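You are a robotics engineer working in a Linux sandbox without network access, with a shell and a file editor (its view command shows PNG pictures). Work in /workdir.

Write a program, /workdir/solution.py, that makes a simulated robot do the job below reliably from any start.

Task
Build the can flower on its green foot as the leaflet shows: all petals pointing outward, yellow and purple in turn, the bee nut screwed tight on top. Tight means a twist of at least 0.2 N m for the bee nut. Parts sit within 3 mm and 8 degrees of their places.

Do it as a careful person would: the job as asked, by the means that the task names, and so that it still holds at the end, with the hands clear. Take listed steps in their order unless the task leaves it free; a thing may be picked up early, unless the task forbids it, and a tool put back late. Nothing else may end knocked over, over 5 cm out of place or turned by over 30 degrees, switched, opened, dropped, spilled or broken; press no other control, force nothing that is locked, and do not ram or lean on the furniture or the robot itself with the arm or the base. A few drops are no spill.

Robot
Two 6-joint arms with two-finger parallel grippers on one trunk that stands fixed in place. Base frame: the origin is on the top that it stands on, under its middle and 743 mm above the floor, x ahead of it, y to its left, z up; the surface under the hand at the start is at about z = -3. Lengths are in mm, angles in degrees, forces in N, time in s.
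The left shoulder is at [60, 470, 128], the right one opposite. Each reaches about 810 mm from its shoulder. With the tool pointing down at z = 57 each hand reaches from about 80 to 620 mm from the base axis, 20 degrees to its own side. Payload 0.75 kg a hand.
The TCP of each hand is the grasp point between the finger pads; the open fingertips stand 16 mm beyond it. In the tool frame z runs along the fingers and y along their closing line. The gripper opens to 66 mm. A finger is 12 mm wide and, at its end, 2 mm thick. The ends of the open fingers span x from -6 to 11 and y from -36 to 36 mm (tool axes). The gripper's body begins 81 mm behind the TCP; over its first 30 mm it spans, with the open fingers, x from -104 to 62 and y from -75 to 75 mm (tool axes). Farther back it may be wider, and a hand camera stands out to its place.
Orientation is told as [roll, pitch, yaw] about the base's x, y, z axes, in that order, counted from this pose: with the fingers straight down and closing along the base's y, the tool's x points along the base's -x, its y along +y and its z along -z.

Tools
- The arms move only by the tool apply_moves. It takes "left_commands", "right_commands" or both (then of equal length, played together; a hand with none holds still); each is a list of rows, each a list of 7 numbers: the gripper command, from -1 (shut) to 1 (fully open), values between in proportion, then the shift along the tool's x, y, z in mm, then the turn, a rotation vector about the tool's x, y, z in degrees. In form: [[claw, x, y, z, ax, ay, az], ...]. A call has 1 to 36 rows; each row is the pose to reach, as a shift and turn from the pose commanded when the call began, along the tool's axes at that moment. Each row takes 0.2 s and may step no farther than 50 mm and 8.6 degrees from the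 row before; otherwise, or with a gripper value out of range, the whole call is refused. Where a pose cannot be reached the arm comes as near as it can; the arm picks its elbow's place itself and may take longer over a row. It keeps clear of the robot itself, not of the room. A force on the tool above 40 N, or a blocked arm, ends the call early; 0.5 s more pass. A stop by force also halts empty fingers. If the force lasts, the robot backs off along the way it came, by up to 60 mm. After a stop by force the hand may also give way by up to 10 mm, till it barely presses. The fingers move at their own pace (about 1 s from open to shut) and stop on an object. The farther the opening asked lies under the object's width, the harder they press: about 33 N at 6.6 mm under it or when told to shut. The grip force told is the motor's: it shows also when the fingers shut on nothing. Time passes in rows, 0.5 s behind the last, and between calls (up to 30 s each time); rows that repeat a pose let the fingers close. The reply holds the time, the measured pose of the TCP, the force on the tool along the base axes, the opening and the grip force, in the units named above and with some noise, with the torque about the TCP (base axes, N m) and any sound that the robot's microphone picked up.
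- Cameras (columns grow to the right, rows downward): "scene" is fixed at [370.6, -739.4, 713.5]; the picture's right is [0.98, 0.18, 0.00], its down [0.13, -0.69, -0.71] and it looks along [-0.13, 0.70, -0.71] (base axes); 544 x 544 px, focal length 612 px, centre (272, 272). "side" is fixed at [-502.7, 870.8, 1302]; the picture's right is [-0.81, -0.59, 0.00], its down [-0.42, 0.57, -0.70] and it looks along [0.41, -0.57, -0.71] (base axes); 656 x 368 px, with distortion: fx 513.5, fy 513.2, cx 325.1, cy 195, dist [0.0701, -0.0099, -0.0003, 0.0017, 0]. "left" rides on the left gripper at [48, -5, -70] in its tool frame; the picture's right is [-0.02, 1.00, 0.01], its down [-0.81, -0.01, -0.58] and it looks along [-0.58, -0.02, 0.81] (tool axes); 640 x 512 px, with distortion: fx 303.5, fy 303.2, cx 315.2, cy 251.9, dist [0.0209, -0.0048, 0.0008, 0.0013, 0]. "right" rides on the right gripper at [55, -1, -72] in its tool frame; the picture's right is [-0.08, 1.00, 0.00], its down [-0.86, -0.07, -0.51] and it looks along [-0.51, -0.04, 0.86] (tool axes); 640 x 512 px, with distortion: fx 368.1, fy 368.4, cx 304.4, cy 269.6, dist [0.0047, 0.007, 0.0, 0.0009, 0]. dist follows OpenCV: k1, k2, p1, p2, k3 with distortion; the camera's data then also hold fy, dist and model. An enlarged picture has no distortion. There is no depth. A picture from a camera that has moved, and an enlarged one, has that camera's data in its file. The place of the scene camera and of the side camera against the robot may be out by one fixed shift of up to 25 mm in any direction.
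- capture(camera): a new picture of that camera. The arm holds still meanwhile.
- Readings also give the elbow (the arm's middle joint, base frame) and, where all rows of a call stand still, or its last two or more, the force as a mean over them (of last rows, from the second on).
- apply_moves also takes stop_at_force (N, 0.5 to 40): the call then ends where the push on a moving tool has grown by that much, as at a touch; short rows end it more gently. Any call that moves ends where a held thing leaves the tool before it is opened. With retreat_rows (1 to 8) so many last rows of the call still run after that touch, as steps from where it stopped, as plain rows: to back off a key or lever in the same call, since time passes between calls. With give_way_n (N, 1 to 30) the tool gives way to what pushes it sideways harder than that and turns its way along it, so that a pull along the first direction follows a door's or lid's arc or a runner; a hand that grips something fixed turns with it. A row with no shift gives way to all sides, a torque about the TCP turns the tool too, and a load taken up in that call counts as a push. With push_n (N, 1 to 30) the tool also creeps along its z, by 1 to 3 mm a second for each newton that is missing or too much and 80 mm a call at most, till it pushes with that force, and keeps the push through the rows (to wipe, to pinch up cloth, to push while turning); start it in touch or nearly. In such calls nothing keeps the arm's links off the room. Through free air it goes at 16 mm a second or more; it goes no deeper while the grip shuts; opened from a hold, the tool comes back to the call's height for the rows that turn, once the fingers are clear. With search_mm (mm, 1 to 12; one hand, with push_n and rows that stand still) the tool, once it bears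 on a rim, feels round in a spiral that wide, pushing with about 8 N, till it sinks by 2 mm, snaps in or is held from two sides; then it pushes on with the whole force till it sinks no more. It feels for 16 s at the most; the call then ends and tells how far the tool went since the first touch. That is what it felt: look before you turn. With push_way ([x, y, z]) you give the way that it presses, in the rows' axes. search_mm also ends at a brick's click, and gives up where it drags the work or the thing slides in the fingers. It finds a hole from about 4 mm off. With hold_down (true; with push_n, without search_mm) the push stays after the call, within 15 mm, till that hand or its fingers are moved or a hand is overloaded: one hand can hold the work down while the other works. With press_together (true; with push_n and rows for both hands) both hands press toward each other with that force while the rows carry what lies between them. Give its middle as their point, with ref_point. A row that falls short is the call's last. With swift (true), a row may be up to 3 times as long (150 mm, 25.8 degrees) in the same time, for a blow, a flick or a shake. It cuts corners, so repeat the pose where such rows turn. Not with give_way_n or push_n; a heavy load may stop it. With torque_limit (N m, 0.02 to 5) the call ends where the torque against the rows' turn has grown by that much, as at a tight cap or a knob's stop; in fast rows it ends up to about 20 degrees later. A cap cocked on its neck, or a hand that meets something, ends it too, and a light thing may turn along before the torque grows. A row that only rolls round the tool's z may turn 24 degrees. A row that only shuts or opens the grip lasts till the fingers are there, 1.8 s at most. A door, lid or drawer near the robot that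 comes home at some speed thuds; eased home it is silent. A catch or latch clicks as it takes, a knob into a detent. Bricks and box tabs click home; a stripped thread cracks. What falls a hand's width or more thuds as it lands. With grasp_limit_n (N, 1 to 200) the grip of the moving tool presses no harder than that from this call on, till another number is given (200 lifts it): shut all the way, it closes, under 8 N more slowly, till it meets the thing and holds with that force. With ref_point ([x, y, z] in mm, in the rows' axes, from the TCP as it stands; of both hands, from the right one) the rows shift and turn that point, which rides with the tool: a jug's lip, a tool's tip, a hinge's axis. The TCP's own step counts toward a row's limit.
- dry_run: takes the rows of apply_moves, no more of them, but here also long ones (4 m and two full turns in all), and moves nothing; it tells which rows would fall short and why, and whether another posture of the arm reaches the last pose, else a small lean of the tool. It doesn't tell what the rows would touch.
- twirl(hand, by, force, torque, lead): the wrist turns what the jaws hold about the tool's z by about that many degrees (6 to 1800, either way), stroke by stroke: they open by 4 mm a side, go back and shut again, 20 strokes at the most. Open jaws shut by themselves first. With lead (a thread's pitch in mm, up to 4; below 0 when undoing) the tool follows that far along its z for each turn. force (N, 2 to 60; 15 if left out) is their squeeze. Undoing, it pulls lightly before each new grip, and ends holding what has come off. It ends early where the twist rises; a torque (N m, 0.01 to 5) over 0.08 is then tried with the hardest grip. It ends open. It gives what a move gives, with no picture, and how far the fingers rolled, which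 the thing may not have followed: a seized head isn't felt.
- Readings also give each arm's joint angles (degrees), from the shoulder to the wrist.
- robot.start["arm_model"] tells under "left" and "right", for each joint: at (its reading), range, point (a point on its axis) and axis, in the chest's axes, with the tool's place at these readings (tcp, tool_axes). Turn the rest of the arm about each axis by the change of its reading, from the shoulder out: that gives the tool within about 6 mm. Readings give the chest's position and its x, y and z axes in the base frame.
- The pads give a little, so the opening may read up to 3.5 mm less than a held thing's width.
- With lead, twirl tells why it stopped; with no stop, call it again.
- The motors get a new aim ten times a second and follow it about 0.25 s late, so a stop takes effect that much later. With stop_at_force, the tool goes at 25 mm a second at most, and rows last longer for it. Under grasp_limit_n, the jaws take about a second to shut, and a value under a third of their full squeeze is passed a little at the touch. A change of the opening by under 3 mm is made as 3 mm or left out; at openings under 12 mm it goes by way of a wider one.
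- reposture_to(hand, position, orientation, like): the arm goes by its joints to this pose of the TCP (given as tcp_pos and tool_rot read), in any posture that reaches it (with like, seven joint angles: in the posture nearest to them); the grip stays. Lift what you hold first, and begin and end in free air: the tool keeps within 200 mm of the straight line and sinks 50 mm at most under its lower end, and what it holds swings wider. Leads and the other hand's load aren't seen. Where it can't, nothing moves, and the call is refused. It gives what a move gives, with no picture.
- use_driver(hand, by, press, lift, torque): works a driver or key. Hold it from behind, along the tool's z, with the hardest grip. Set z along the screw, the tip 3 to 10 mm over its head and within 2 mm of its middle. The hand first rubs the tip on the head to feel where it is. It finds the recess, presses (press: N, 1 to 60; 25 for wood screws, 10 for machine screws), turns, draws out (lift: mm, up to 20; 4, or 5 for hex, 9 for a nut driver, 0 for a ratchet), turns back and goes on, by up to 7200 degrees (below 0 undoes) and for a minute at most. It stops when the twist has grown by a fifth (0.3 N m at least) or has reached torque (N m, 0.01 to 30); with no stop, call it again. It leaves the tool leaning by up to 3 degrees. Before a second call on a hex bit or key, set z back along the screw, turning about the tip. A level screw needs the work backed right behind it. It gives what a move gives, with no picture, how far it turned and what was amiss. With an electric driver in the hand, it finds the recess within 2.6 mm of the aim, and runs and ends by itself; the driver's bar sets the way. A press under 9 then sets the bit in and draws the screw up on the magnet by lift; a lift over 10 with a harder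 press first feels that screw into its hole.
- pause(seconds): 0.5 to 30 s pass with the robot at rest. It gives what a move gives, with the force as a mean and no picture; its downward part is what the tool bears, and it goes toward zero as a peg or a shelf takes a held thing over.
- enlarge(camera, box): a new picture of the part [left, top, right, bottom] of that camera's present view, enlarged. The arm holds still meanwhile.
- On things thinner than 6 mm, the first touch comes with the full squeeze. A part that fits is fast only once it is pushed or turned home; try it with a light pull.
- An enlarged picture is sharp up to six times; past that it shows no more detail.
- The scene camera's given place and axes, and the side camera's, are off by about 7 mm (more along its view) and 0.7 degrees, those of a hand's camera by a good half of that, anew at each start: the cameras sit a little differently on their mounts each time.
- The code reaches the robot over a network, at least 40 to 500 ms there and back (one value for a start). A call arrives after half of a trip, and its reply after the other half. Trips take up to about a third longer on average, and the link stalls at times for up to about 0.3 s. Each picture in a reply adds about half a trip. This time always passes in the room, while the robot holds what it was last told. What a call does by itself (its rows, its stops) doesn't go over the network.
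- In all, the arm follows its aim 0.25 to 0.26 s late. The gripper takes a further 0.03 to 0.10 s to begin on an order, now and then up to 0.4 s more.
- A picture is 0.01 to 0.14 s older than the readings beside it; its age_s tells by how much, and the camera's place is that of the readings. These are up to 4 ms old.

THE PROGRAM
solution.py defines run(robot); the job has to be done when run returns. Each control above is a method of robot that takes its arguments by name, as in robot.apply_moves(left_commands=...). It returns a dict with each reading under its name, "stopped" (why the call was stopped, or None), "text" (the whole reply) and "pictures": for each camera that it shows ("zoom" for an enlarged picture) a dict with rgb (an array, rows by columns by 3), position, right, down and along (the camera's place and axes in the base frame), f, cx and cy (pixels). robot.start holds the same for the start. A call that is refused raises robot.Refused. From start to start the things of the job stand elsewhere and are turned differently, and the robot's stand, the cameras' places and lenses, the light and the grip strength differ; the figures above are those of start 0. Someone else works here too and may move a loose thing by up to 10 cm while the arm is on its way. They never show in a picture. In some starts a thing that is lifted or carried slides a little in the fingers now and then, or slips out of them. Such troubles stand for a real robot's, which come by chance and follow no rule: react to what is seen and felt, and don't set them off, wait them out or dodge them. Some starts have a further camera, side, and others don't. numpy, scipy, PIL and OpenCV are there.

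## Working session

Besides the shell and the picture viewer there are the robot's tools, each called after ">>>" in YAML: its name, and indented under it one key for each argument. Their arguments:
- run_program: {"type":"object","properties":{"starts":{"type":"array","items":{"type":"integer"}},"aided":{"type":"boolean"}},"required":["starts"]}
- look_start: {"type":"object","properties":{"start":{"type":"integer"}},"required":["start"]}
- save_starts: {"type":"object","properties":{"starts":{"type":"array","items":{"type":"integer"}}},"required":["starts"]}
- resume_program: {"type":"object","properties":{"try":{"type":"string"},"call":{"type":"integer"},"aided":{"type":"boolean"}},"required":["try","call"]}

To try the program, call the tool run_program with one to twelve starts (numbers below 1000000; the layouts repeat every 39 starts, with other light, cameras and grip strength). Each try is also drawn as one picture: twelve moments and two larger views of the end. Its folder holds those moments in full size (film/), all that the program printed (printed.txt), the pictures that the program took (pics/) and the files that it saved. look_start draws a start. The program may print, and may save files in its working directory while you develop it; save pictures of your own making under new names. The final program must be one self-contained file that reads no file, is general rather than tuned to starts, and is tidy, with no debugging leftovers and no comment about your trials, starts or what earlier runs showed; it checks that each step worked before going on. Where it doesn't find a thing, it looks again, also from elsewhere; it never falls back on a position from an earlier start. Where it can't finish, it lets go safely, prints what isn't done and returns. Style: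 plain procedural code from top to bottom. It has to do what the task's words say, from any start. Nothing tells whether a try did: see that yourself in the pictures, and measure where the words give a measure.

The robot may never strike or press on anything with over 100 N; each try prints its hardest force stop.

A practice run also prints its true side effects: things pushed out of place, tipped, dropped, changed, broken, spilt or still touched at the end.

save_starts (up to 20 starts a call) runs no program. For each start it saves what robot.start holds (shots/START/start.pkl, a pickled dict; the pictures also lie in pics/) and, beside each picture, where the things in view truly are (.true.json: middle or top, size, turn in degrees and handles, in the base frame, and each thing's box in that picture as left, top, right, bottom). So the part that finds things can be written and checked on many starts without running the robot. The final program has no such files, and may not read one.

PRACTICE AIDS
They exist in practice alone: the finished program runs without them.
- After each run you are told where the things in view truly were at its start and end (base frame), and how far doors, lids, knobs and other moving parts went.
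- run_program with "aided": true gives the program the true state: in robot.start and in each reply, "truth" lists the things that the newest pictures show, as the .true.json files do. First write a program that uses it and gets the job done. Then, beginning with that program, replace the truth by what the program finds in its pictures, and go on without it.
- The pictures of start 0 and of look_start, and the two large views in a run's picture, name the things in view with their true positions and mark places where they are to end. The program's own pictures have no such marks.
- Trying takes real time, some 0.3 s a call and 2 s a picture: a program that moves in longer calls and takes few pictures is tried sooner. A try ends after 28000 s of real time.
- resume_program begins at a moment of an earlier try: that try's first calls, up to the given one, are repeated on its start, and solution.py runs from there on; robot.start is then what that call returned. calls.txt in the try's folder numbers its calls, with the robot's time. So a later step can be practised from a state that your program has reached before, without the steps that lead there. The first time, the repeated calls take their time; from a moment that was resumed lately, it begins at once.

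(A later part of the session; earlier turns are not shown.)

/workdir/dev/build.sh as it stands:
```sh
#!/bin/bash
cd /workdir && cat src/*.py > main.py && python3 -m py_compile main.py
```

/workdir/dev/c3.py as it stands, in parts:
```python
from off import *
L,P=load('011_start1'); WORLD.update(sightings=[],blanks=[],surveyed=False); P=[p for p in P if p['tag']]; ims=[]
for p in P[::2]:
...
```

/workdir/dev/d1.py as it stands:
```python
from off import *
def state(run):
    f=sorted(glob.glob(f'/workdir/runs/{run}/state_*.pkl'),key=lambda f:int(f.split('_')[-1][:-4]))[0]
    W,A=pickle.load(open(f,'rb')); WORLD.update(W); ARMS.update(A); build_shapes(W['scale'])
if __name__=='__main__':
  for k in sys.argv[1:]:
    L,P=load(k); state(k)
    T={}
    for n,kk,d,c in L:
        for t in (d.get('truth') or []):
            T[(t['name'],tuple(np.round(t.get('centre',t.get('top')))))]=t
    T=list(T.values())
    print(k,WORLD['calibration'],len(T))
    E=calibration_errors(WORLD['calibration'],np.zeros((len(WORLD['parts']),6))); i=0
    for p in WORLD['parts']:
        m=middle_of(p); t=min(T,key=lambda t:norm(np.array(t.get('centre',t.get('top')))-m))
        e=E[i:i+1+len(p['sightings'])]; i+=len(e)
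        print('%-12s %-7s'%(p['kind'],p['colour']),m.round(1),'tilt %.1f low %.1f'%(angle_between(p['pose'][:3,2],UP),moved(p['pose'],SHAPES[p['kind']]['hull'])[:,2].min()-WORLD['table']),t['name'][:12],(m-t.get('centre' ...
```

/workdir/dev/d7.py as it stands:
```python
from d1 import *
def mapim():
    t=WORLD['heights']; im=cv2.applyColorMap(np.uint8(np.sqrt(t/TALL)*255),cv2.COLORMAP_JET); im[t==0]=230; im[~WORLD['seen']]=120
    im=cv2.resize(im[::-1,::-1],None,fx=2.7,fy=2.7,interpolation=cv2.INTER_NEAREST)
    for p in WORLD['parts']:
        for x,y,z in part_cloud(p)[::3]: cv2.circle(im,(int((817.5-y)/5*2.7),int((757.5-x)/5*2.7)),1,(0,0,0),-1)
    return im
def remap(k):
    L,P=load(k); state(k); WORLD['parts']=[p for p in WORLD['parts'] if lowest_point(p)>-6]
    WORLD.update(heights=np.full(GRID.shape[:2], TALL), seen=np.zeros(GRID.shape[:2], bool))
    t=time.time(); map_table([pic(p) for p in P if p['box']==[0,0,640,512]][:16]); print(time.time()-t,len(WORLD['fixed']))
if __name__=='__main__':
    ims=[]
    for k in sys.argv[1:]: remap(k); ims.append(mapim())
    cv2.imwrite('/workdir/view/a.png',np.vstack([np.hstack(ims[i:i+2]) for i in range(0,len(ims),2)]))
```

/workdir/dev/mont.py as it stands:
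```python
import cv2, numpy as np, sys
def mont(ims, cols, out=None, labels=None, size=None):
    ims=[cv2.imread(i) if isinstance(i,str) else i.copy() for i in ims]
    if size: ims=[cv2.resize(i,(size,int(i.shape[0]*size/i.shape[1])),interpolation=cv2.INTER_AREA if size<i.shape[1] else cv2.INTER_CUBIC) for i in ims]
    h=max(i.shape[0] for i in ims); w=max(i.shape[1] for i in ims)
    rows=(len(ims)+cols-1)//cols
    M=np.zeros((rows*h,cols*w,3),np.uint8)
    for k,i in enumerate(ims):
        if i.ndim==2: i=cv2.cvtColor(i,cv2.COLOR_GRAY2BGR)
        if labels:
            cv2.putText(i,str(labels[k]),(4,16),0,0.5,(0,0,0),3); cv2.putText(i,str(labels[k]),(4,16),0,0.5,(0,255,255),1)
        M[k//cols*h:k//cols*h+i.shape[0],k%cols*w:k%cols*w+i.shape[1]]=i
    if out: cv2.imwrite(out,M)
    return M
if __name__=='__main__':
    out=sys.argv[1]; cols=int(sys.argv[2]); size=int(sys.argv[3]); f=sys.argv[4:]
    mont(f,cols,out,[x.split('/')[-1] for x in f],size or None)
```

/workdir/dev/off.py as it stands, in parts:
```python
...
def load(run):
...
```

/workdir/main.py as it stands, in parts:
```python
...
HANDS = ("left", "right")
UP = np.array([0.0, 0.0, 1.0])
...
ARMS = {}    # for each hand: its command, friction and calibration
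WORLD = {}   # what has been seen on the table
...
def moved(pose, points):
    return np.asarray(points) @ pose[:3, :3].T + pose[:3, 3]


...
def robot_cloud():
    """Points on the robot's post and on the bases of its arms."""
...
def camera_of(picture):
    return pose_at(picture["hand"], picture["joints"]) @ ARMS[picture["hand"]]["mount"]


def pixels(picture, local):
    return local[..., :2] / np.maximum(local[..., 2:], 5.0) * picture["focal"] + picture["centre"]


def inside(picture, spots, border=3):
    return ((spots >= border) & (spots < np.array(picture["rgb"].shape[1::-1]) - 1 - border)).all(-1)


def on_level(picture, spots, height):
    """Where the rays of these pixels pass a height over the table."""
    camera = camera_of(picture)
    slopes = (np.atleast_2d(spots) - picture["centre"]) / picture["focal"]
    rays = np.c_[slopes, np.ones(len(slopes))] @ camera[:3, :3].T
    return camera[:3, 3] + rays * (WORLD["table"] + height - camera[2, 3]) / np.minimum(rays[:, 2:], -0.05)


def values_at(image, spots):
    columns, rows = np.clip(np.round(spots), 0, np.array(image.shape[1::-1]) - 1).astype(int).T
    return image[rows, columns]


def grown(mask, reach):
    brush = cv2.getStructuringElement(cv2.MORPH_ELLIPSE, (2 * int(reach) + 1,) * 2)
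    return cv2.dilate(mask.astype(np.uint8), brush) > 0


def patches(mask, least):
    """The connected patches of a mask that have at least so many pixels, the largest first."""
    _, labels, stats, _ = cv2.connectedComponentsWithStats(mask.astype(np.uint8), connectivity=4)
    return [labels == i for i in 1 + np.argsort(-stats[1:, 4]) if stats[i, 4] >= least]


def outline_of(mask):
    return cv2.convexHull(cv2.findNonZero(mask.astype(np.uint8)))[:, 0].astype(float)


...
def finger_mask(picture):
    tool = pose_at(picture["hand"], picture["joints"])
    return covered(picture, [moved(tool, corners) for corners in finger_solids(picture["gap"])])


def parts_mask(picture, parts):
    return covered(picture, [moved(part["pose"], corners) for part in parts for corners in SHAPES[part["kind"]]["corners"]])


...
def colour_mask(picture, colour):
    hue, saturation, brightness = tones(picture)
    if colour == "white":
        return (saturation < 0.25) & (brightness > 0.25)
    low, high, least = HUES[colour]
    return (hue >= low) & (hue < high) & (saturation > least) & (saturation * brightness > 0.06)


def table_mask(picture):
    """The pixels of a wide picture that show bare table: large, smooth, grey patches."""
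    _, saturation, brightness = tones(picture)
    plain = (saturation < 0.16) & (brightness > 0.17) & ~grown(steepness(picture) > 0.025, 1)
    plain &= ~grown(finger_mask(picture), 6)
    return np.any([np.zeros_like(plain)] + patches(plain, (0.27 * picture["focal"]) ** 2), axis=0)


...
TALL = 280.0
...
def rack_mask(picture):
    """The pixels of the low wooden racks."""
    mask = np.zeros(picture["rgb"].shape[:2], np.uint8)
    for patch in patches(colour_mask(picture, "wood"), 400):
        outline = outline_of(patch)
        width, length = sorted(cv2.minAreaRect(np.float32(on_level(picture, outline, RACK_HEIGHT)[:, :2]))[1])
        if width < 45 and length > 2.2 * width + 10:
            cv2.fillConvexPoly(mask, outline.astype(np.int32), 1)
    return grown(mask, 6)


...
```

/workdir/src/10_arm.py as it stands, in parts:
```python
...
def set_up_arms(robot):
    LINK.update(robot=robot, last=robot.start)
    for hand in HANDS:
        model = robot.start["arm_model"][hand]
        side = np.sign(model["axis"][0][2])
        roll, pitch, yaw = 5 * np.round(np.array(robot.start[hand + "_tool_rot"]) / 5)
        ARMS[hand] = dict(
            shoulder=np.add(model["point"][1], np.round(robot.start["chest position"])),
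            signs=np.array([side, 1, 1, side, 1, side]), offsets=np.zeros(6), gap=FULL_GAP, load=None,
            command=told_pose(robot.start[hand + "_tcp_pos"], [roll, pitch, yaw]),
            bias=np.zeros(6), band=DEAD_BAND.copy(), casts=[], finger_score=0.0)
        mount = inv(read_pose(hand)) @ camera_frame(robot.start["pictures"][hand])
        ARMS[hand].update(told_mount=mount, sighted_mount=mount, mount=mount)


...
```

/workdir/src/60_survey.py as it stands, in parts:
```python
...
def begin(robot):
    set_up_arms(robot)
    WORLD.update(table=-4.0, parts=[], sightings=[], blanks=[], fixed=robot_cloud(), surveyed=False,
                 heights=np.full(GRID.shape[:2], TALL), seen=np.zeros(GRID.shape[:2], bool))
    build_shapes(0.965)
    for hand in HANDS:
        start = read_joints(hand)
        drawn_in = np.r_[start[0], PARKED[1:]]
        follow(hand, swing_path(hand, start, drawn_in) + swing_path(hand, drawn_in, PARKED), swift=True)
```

View /workdir/view/a.png

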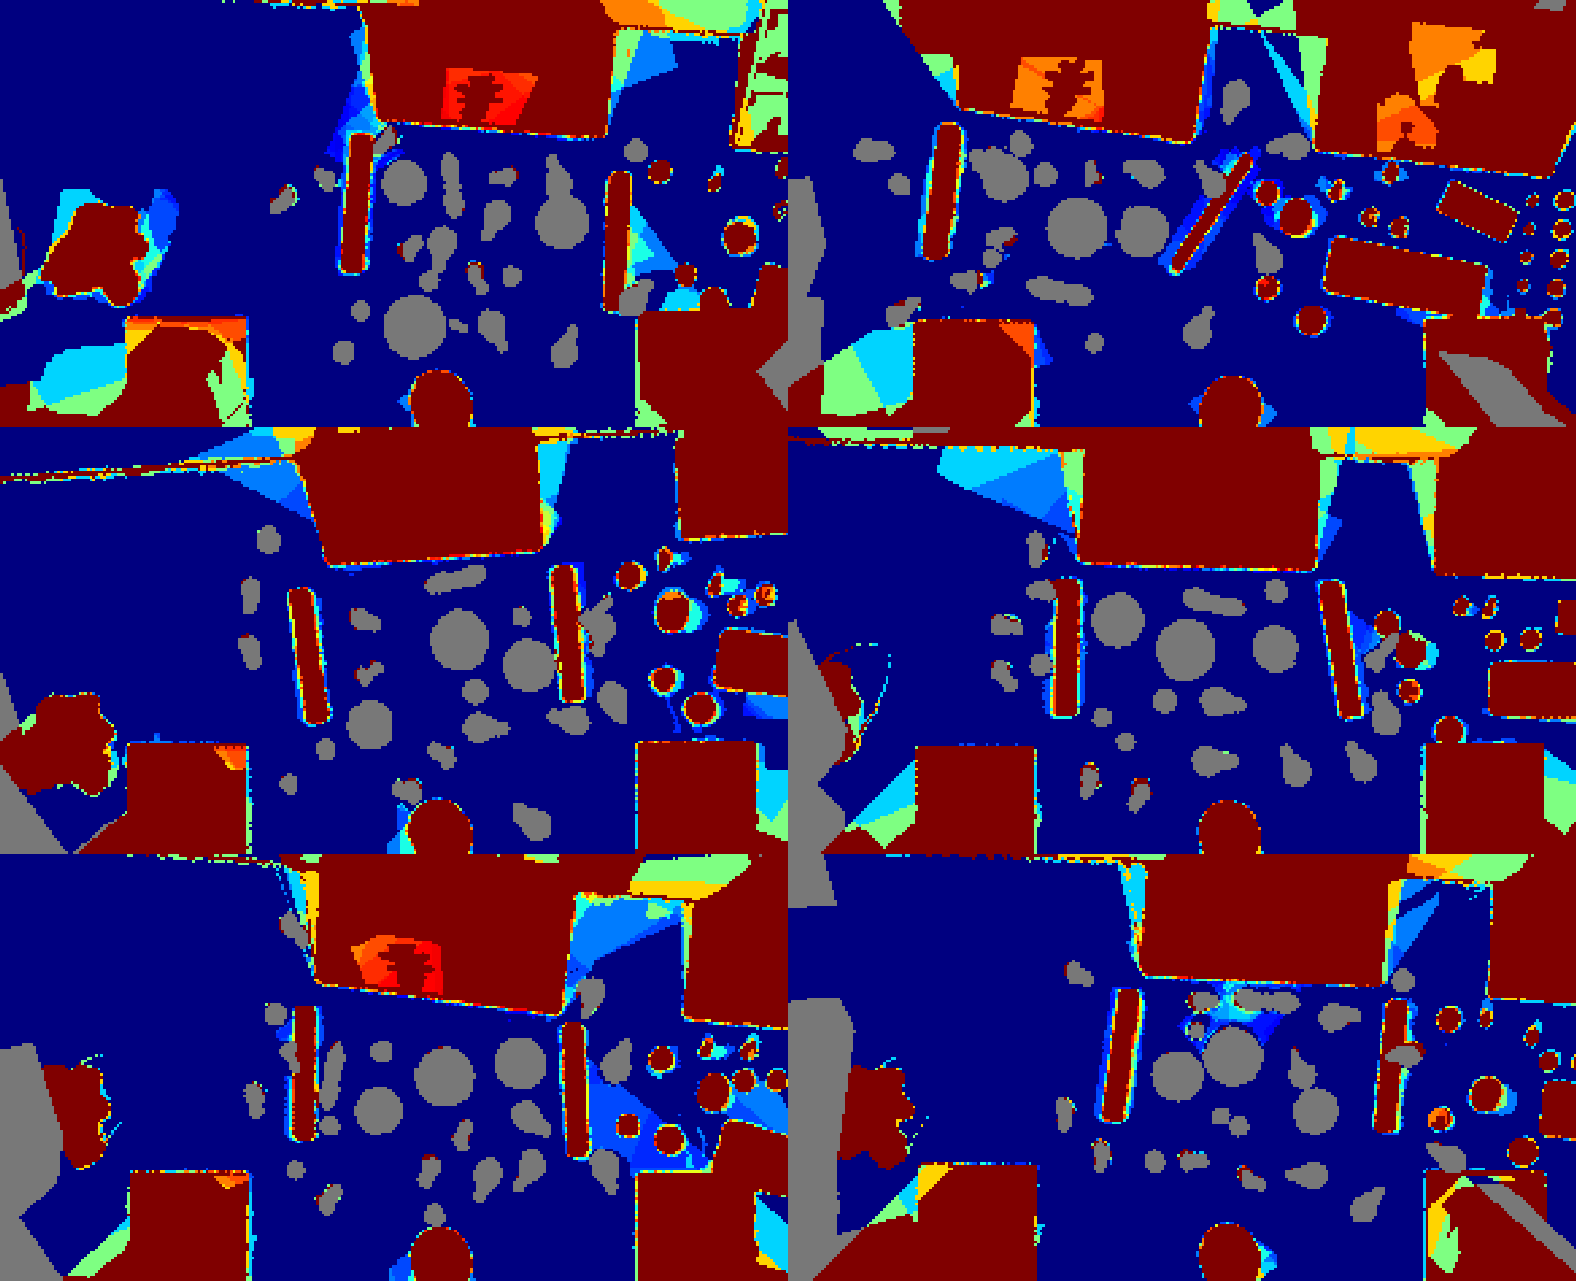

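View /workdir/view/b.png

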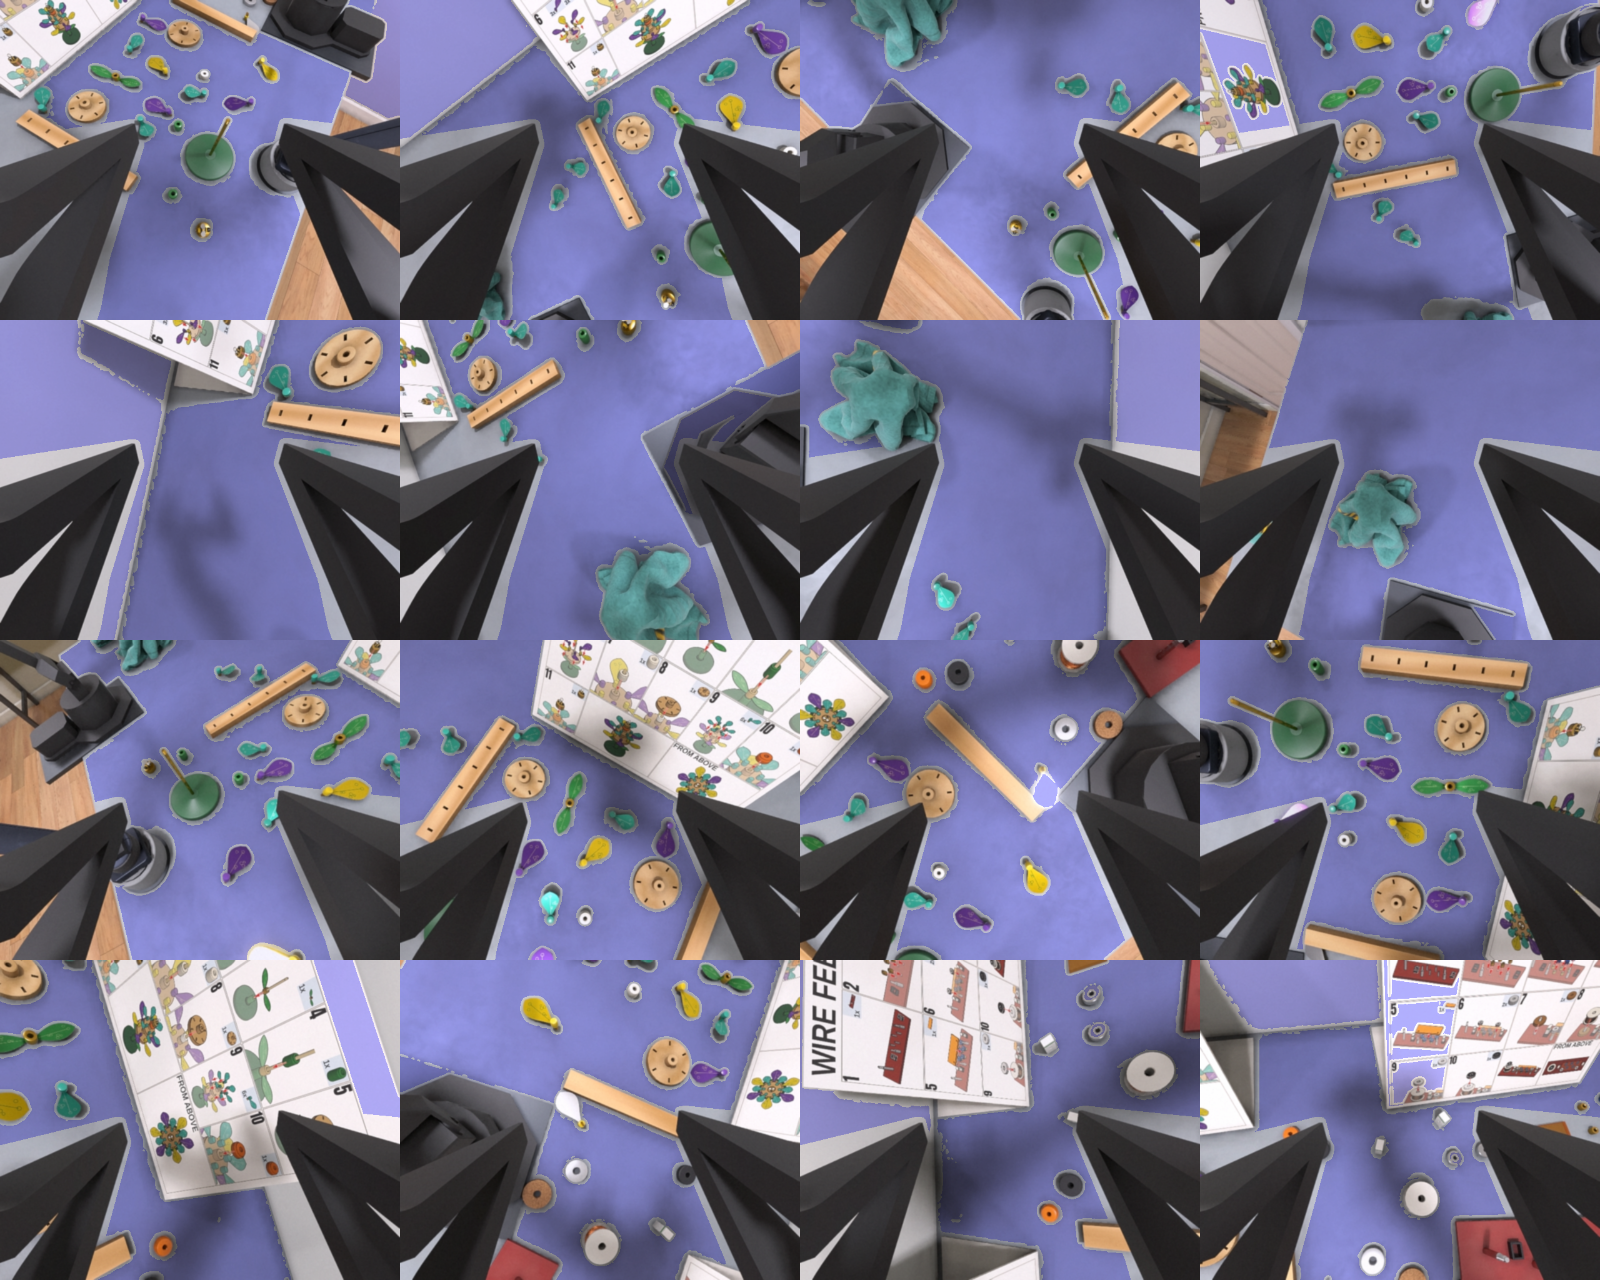

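```bash
cd /workdir && cat > src/55_map.py <<'E'
# ---------------------------------------------------------------- a map of what else stands on the table

CELL = 5.0
GRID = np.stack(np.meshgrid(np.arange(-30, 760, CELL), np.arange(-640, 820, CELL), indexing="ij"), -1)
LEVELS = (0, 7, 13, 20, 28, 38, 50, 65)
RACK_HEIGHT, CLUTTER_HEIGHT, BOARD_HEIGHT, BOARD_SLOPE = 13, 80.0, 300.0, 2.4


def rack_mask(picture):
    """The pixels of the low wooden racks."""
    mask = np.zeros(picture["rgb"].shape[:2], np.uint8)
    for patch in patches(colour_mask(picture, "wood"), 400):
        outline = outline_of(patch)
        width, length = sorted(cv2.minAreaRect(np.float32(on_level(picture, outline, RACK_HEIGHT)[:, :2]))[1])
        if width < 45 and length > 2.2 * width + 10:
            cv2.fillConvexPoly(mask, outline.astype(np.int32), 1)
    return grown(mask, 6)


def on_grid(picture, mask, level):
    """Which cells of the map, at this height, a mask of the picture covers."""
    points = np.dstack([GRID, np.full(GRID.shape[:2], WORLD["table"] + level)])
    spots = pixels(picture, moved(inv(camera_of(picture)), points))
    cells = inside(picture, spots)
    cells[cells] = values_at(mask, spots[cells])
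    return cells


def map_table(pictures):
    """Maps how high things may stand: no higher than where a wide picture looks through to the table."""
    heights = np.full(GRID.shape[:2], CLUTTER_HEIGHT)
    views, hidden = np.zeros((2, *heights.shape))
    for picture in pictures:
        bare, racks = grown(table_mask(picture), 2), rack_mask(picture)
        parts, fingers = grown(parts_mask(picture, WORLD["parts"]), 9), grown(finger_mask(picture), 8)
        views += on_grid(picture, ~parts & ~fingers, 0)
        hidden += on_grid(picture, ~parts & ~fingers & ~bare, 0)
        for level in LEVELS:
            clear = on_grid(picture, (bare | parts | racks & (level >= RACK_HEIGHT)) & ~fingers, level)
            heights[clear & (heights > level)] = level
    solid = grown(~grown(hidden <= 0.7 * views, 1), 1)
    heights[solid] = np.maximum(heights[solid], RACK_HEIGHT)
    plates = np.any([np.abs(GRID - ARMS[hand]["shoulder"][:2]).max(2) < 118 for hand in HANDS], axis=0)
    plates |= norm(GRID, axis=2) < 65
    heights[plates] = np.minimum(heights[plates], 18)
    boards = grown(~grown(~grown(hidden > 0.45 * views, 2), 9), 7) & (GRID[..., 0] > 430)
    for board in patches(boards, 1):
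        if GRID[board][:, 0].max() > 660:
            front = cv2.erode(np.where(board, GRID[..., 0], 1e3).min(0, keepdims=True), np.ones((1, 11)))
            heights[board] = np.minimum(BOARD_SLOPE * (GRID[..., 0] - front) + 20, BOARD_HEIGHT)[board]
    WORLD.update(heights=heights, fixed=np.vstack([robot_cloud(), height_cloud(heights)]))


def height_cloud(heights):
    """Points on the tops and the walls of what is mapped."""
    rims = cv2.erode(heights, np.ones((3, 3)))
    clouds = [np.c_[GRID[heights > 0], heights[heights > 0]]]
    for level in np.arange(5, BOARD_HEIGHT, 7):
        walls = (rims < level) & (level < heights)
        clouds.append(np.c_[GRID[walls], np.full(walls.sum(), level)])
    return np.vstack(clouds) + UP * WORLD["table"]


E
python3 - <<'E'
def sub(f,a,b):
    s=open(f).read(); assert a in s,(f,a); open(f,'w').write(s.replace(a,b))
sub('src/60_survey.py','surveyed=False,\n                 heights=np.full(GRID.shape[:2], TALL), seen=np.zeros(GRID.shape[:2], bool))','surveyed=False)')
sub('dev/d7.py',"    WORLD.update(heights=np.full(GRID.shape[:2], TALL), seen=np.zeros(GRID.shape[:2], bool))\n","")
sub('dev/d7.py',"; im[~WORLD['seen']]=120","");sub('dev/d7.py',"TALL","300")
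open('dev/ed.py','w').write("def sub(f,a,b):\n    f='/workdir/src/'+f if '/' not in f else f\n    s=open(f).read(); assert s.count(a)==1,(f,a,s.count(a)); open(f,'w').write(s.replace(a,b))\n")
import json,numpy as np
c=json.load(open('shots/22/pics/000_scene.json')); 
def ray(u,v): u*=544/530; v=(v-530)*544/530; return np.array(c['along'])+np.array(c['right'])*(u-c['cx'])/c['f']+np.array(c['down'])*(v-c['cy'])/c['f']
o=np.array(c['position']); g=lambda r:o-r*o[2]/r[2]
a,b=g(ray(135,806)),g(ray(243,697)); e=(b-a)/np.linalg.norm(b-a); r=ray(70,712); t=o+r*((a-o)@e)/(r@e); print(a,b,t,(t-a)[2]/np.linalg.norm((t-a)[:2]))
E
dev/build.sh; cd dev; export OMP_NUM_THREADS=1; python3 d7.py 015_start{0,38,15,22,9,29}; ls ../runs/012_start1/pics | head -3; python3 - <<'E'
from off import *
L,P=load('012_start1'); print([(p['file'].split('/')[-1]) for p in P if p['tag']=='leaflet'])
E
```

```text
[5.39238424e+02 2.43195091e+02 2.27373675e-13] [ 537.65291414 -211.19015063    0.        ] [687.31541231 242.67839773 256.24201329] 1.7304542511489924
1.196340560913086 36004
1.2121505737304688 46695
1.241469144821167 34756
1.1474101543426514 39622
1.0388002395629883 39369
1.0111000537872314 37556
000_left.json
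000_left.png
000_right.json
['069_zoom.png', '070_zoom.png']
```

View /workdir/view/a.png

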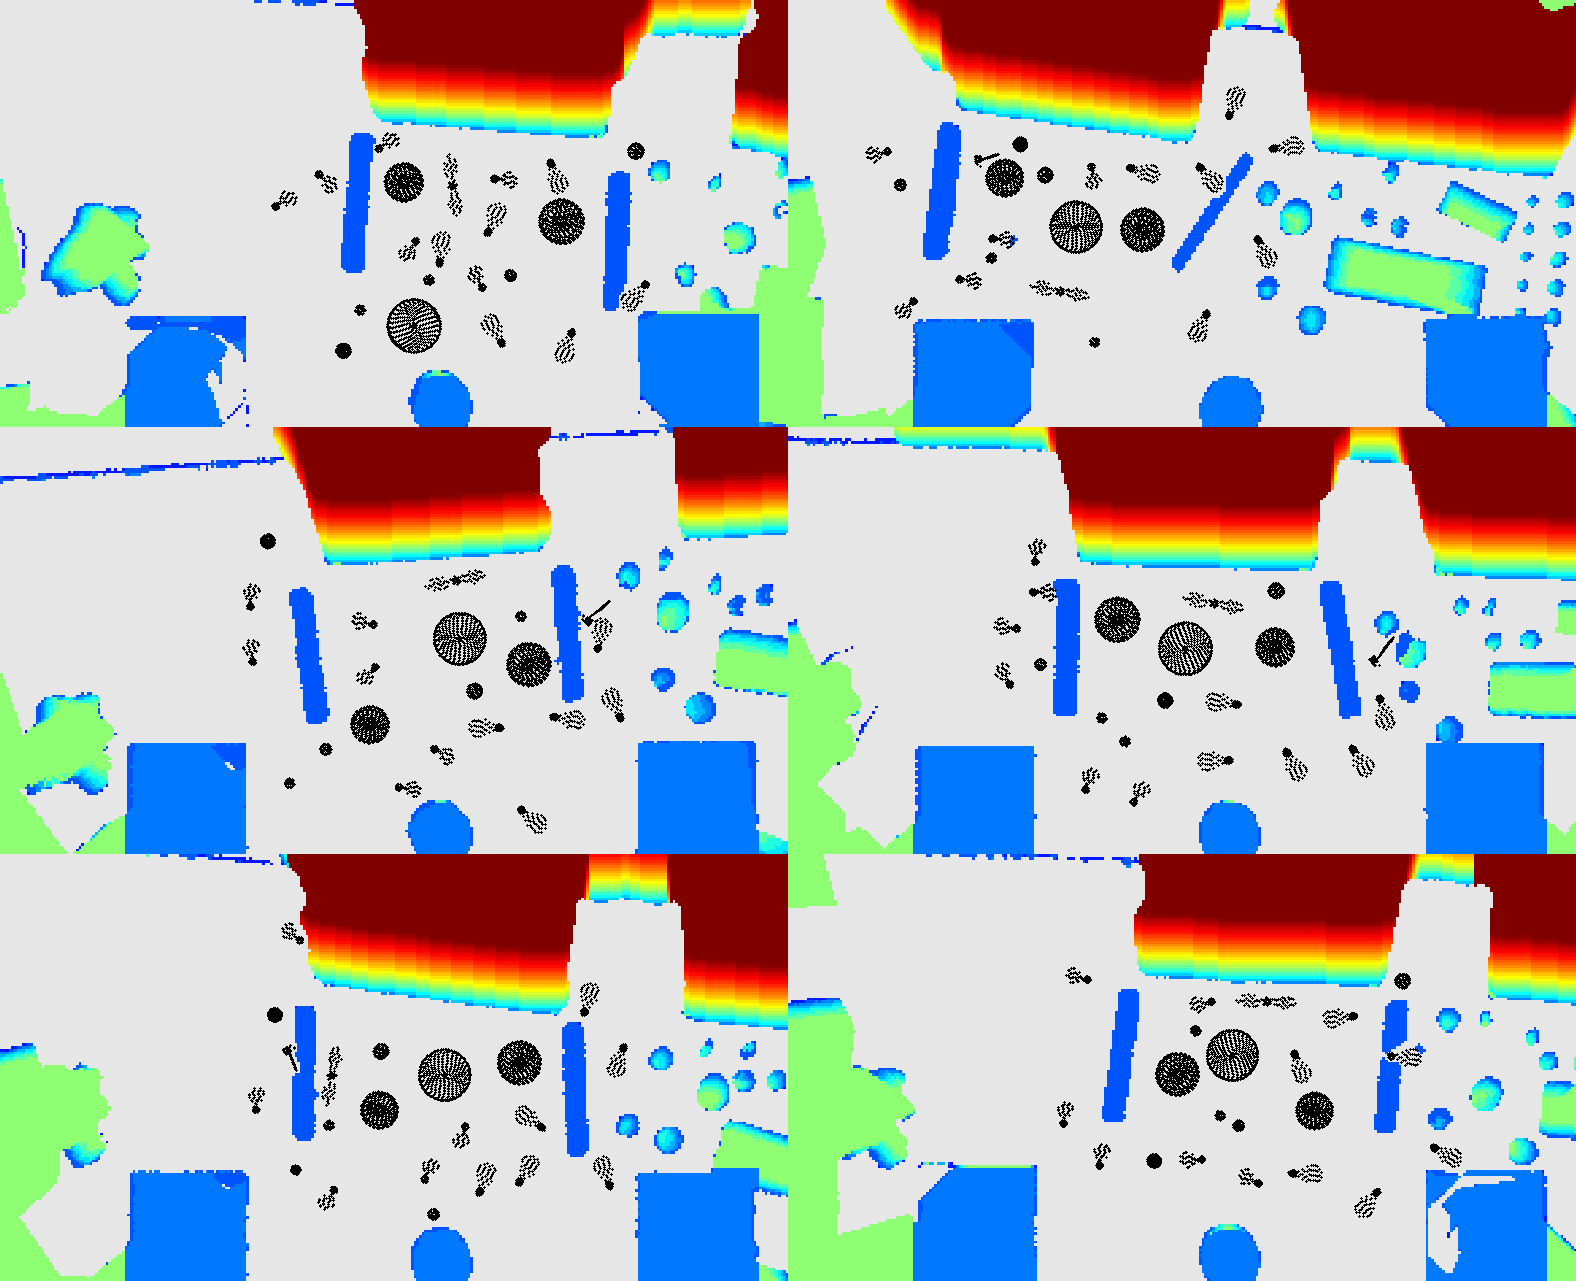

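```bash
cd /workdir && python3 - <<'E'
import sys; sys.path.insert(0,'dev'); from ed import sub
sub('55_map.py','''    plates = np.any([np.abs(GRID - ARMS[hand]["shoulder"][:2]).max(2) < 118 for hand in HANDS], axis=0)
    plates |= norm(GRID, axis=2) < 65
    heights[plates] = np.minimum(heights[plates], 18)
''','''    off_plate = np.min([norm(GRID, axis=2) - 50] + [np.abs(GRID - ARMS[hand]["shoulder"][:2]).max(2) - 105
                                                    for hand in HANDS], axis=0)
    heights[(off_plate < 0) | (off_plate < 28) & (heights > RACK_HEIGHT)] = RACK_HEIGHT
''')
sub('55_map.py','300.0, 2.4','285.0, 1.9')
E
python3 dev/mont.py view/a.png 2 800 runs/012_start1/pics/0{69,70}_zoom.png; ls runs/002_start1/pics runs/005_start1/pics | grep png | head -40
```

```text
000_left.png
000_right.png
000_scene.png
000_side.png
000_left.png
000_right.png
000_scene.png
000_side.png
001_zoom.png
002_zoom.png
003_zoom.png
004_zoom.png
005_zoom.png
006_zoom.png
007_zoom.png
008_zoom.png
009_zoom.png
010_zoom.png
011_zoom.png
012_right.png
```

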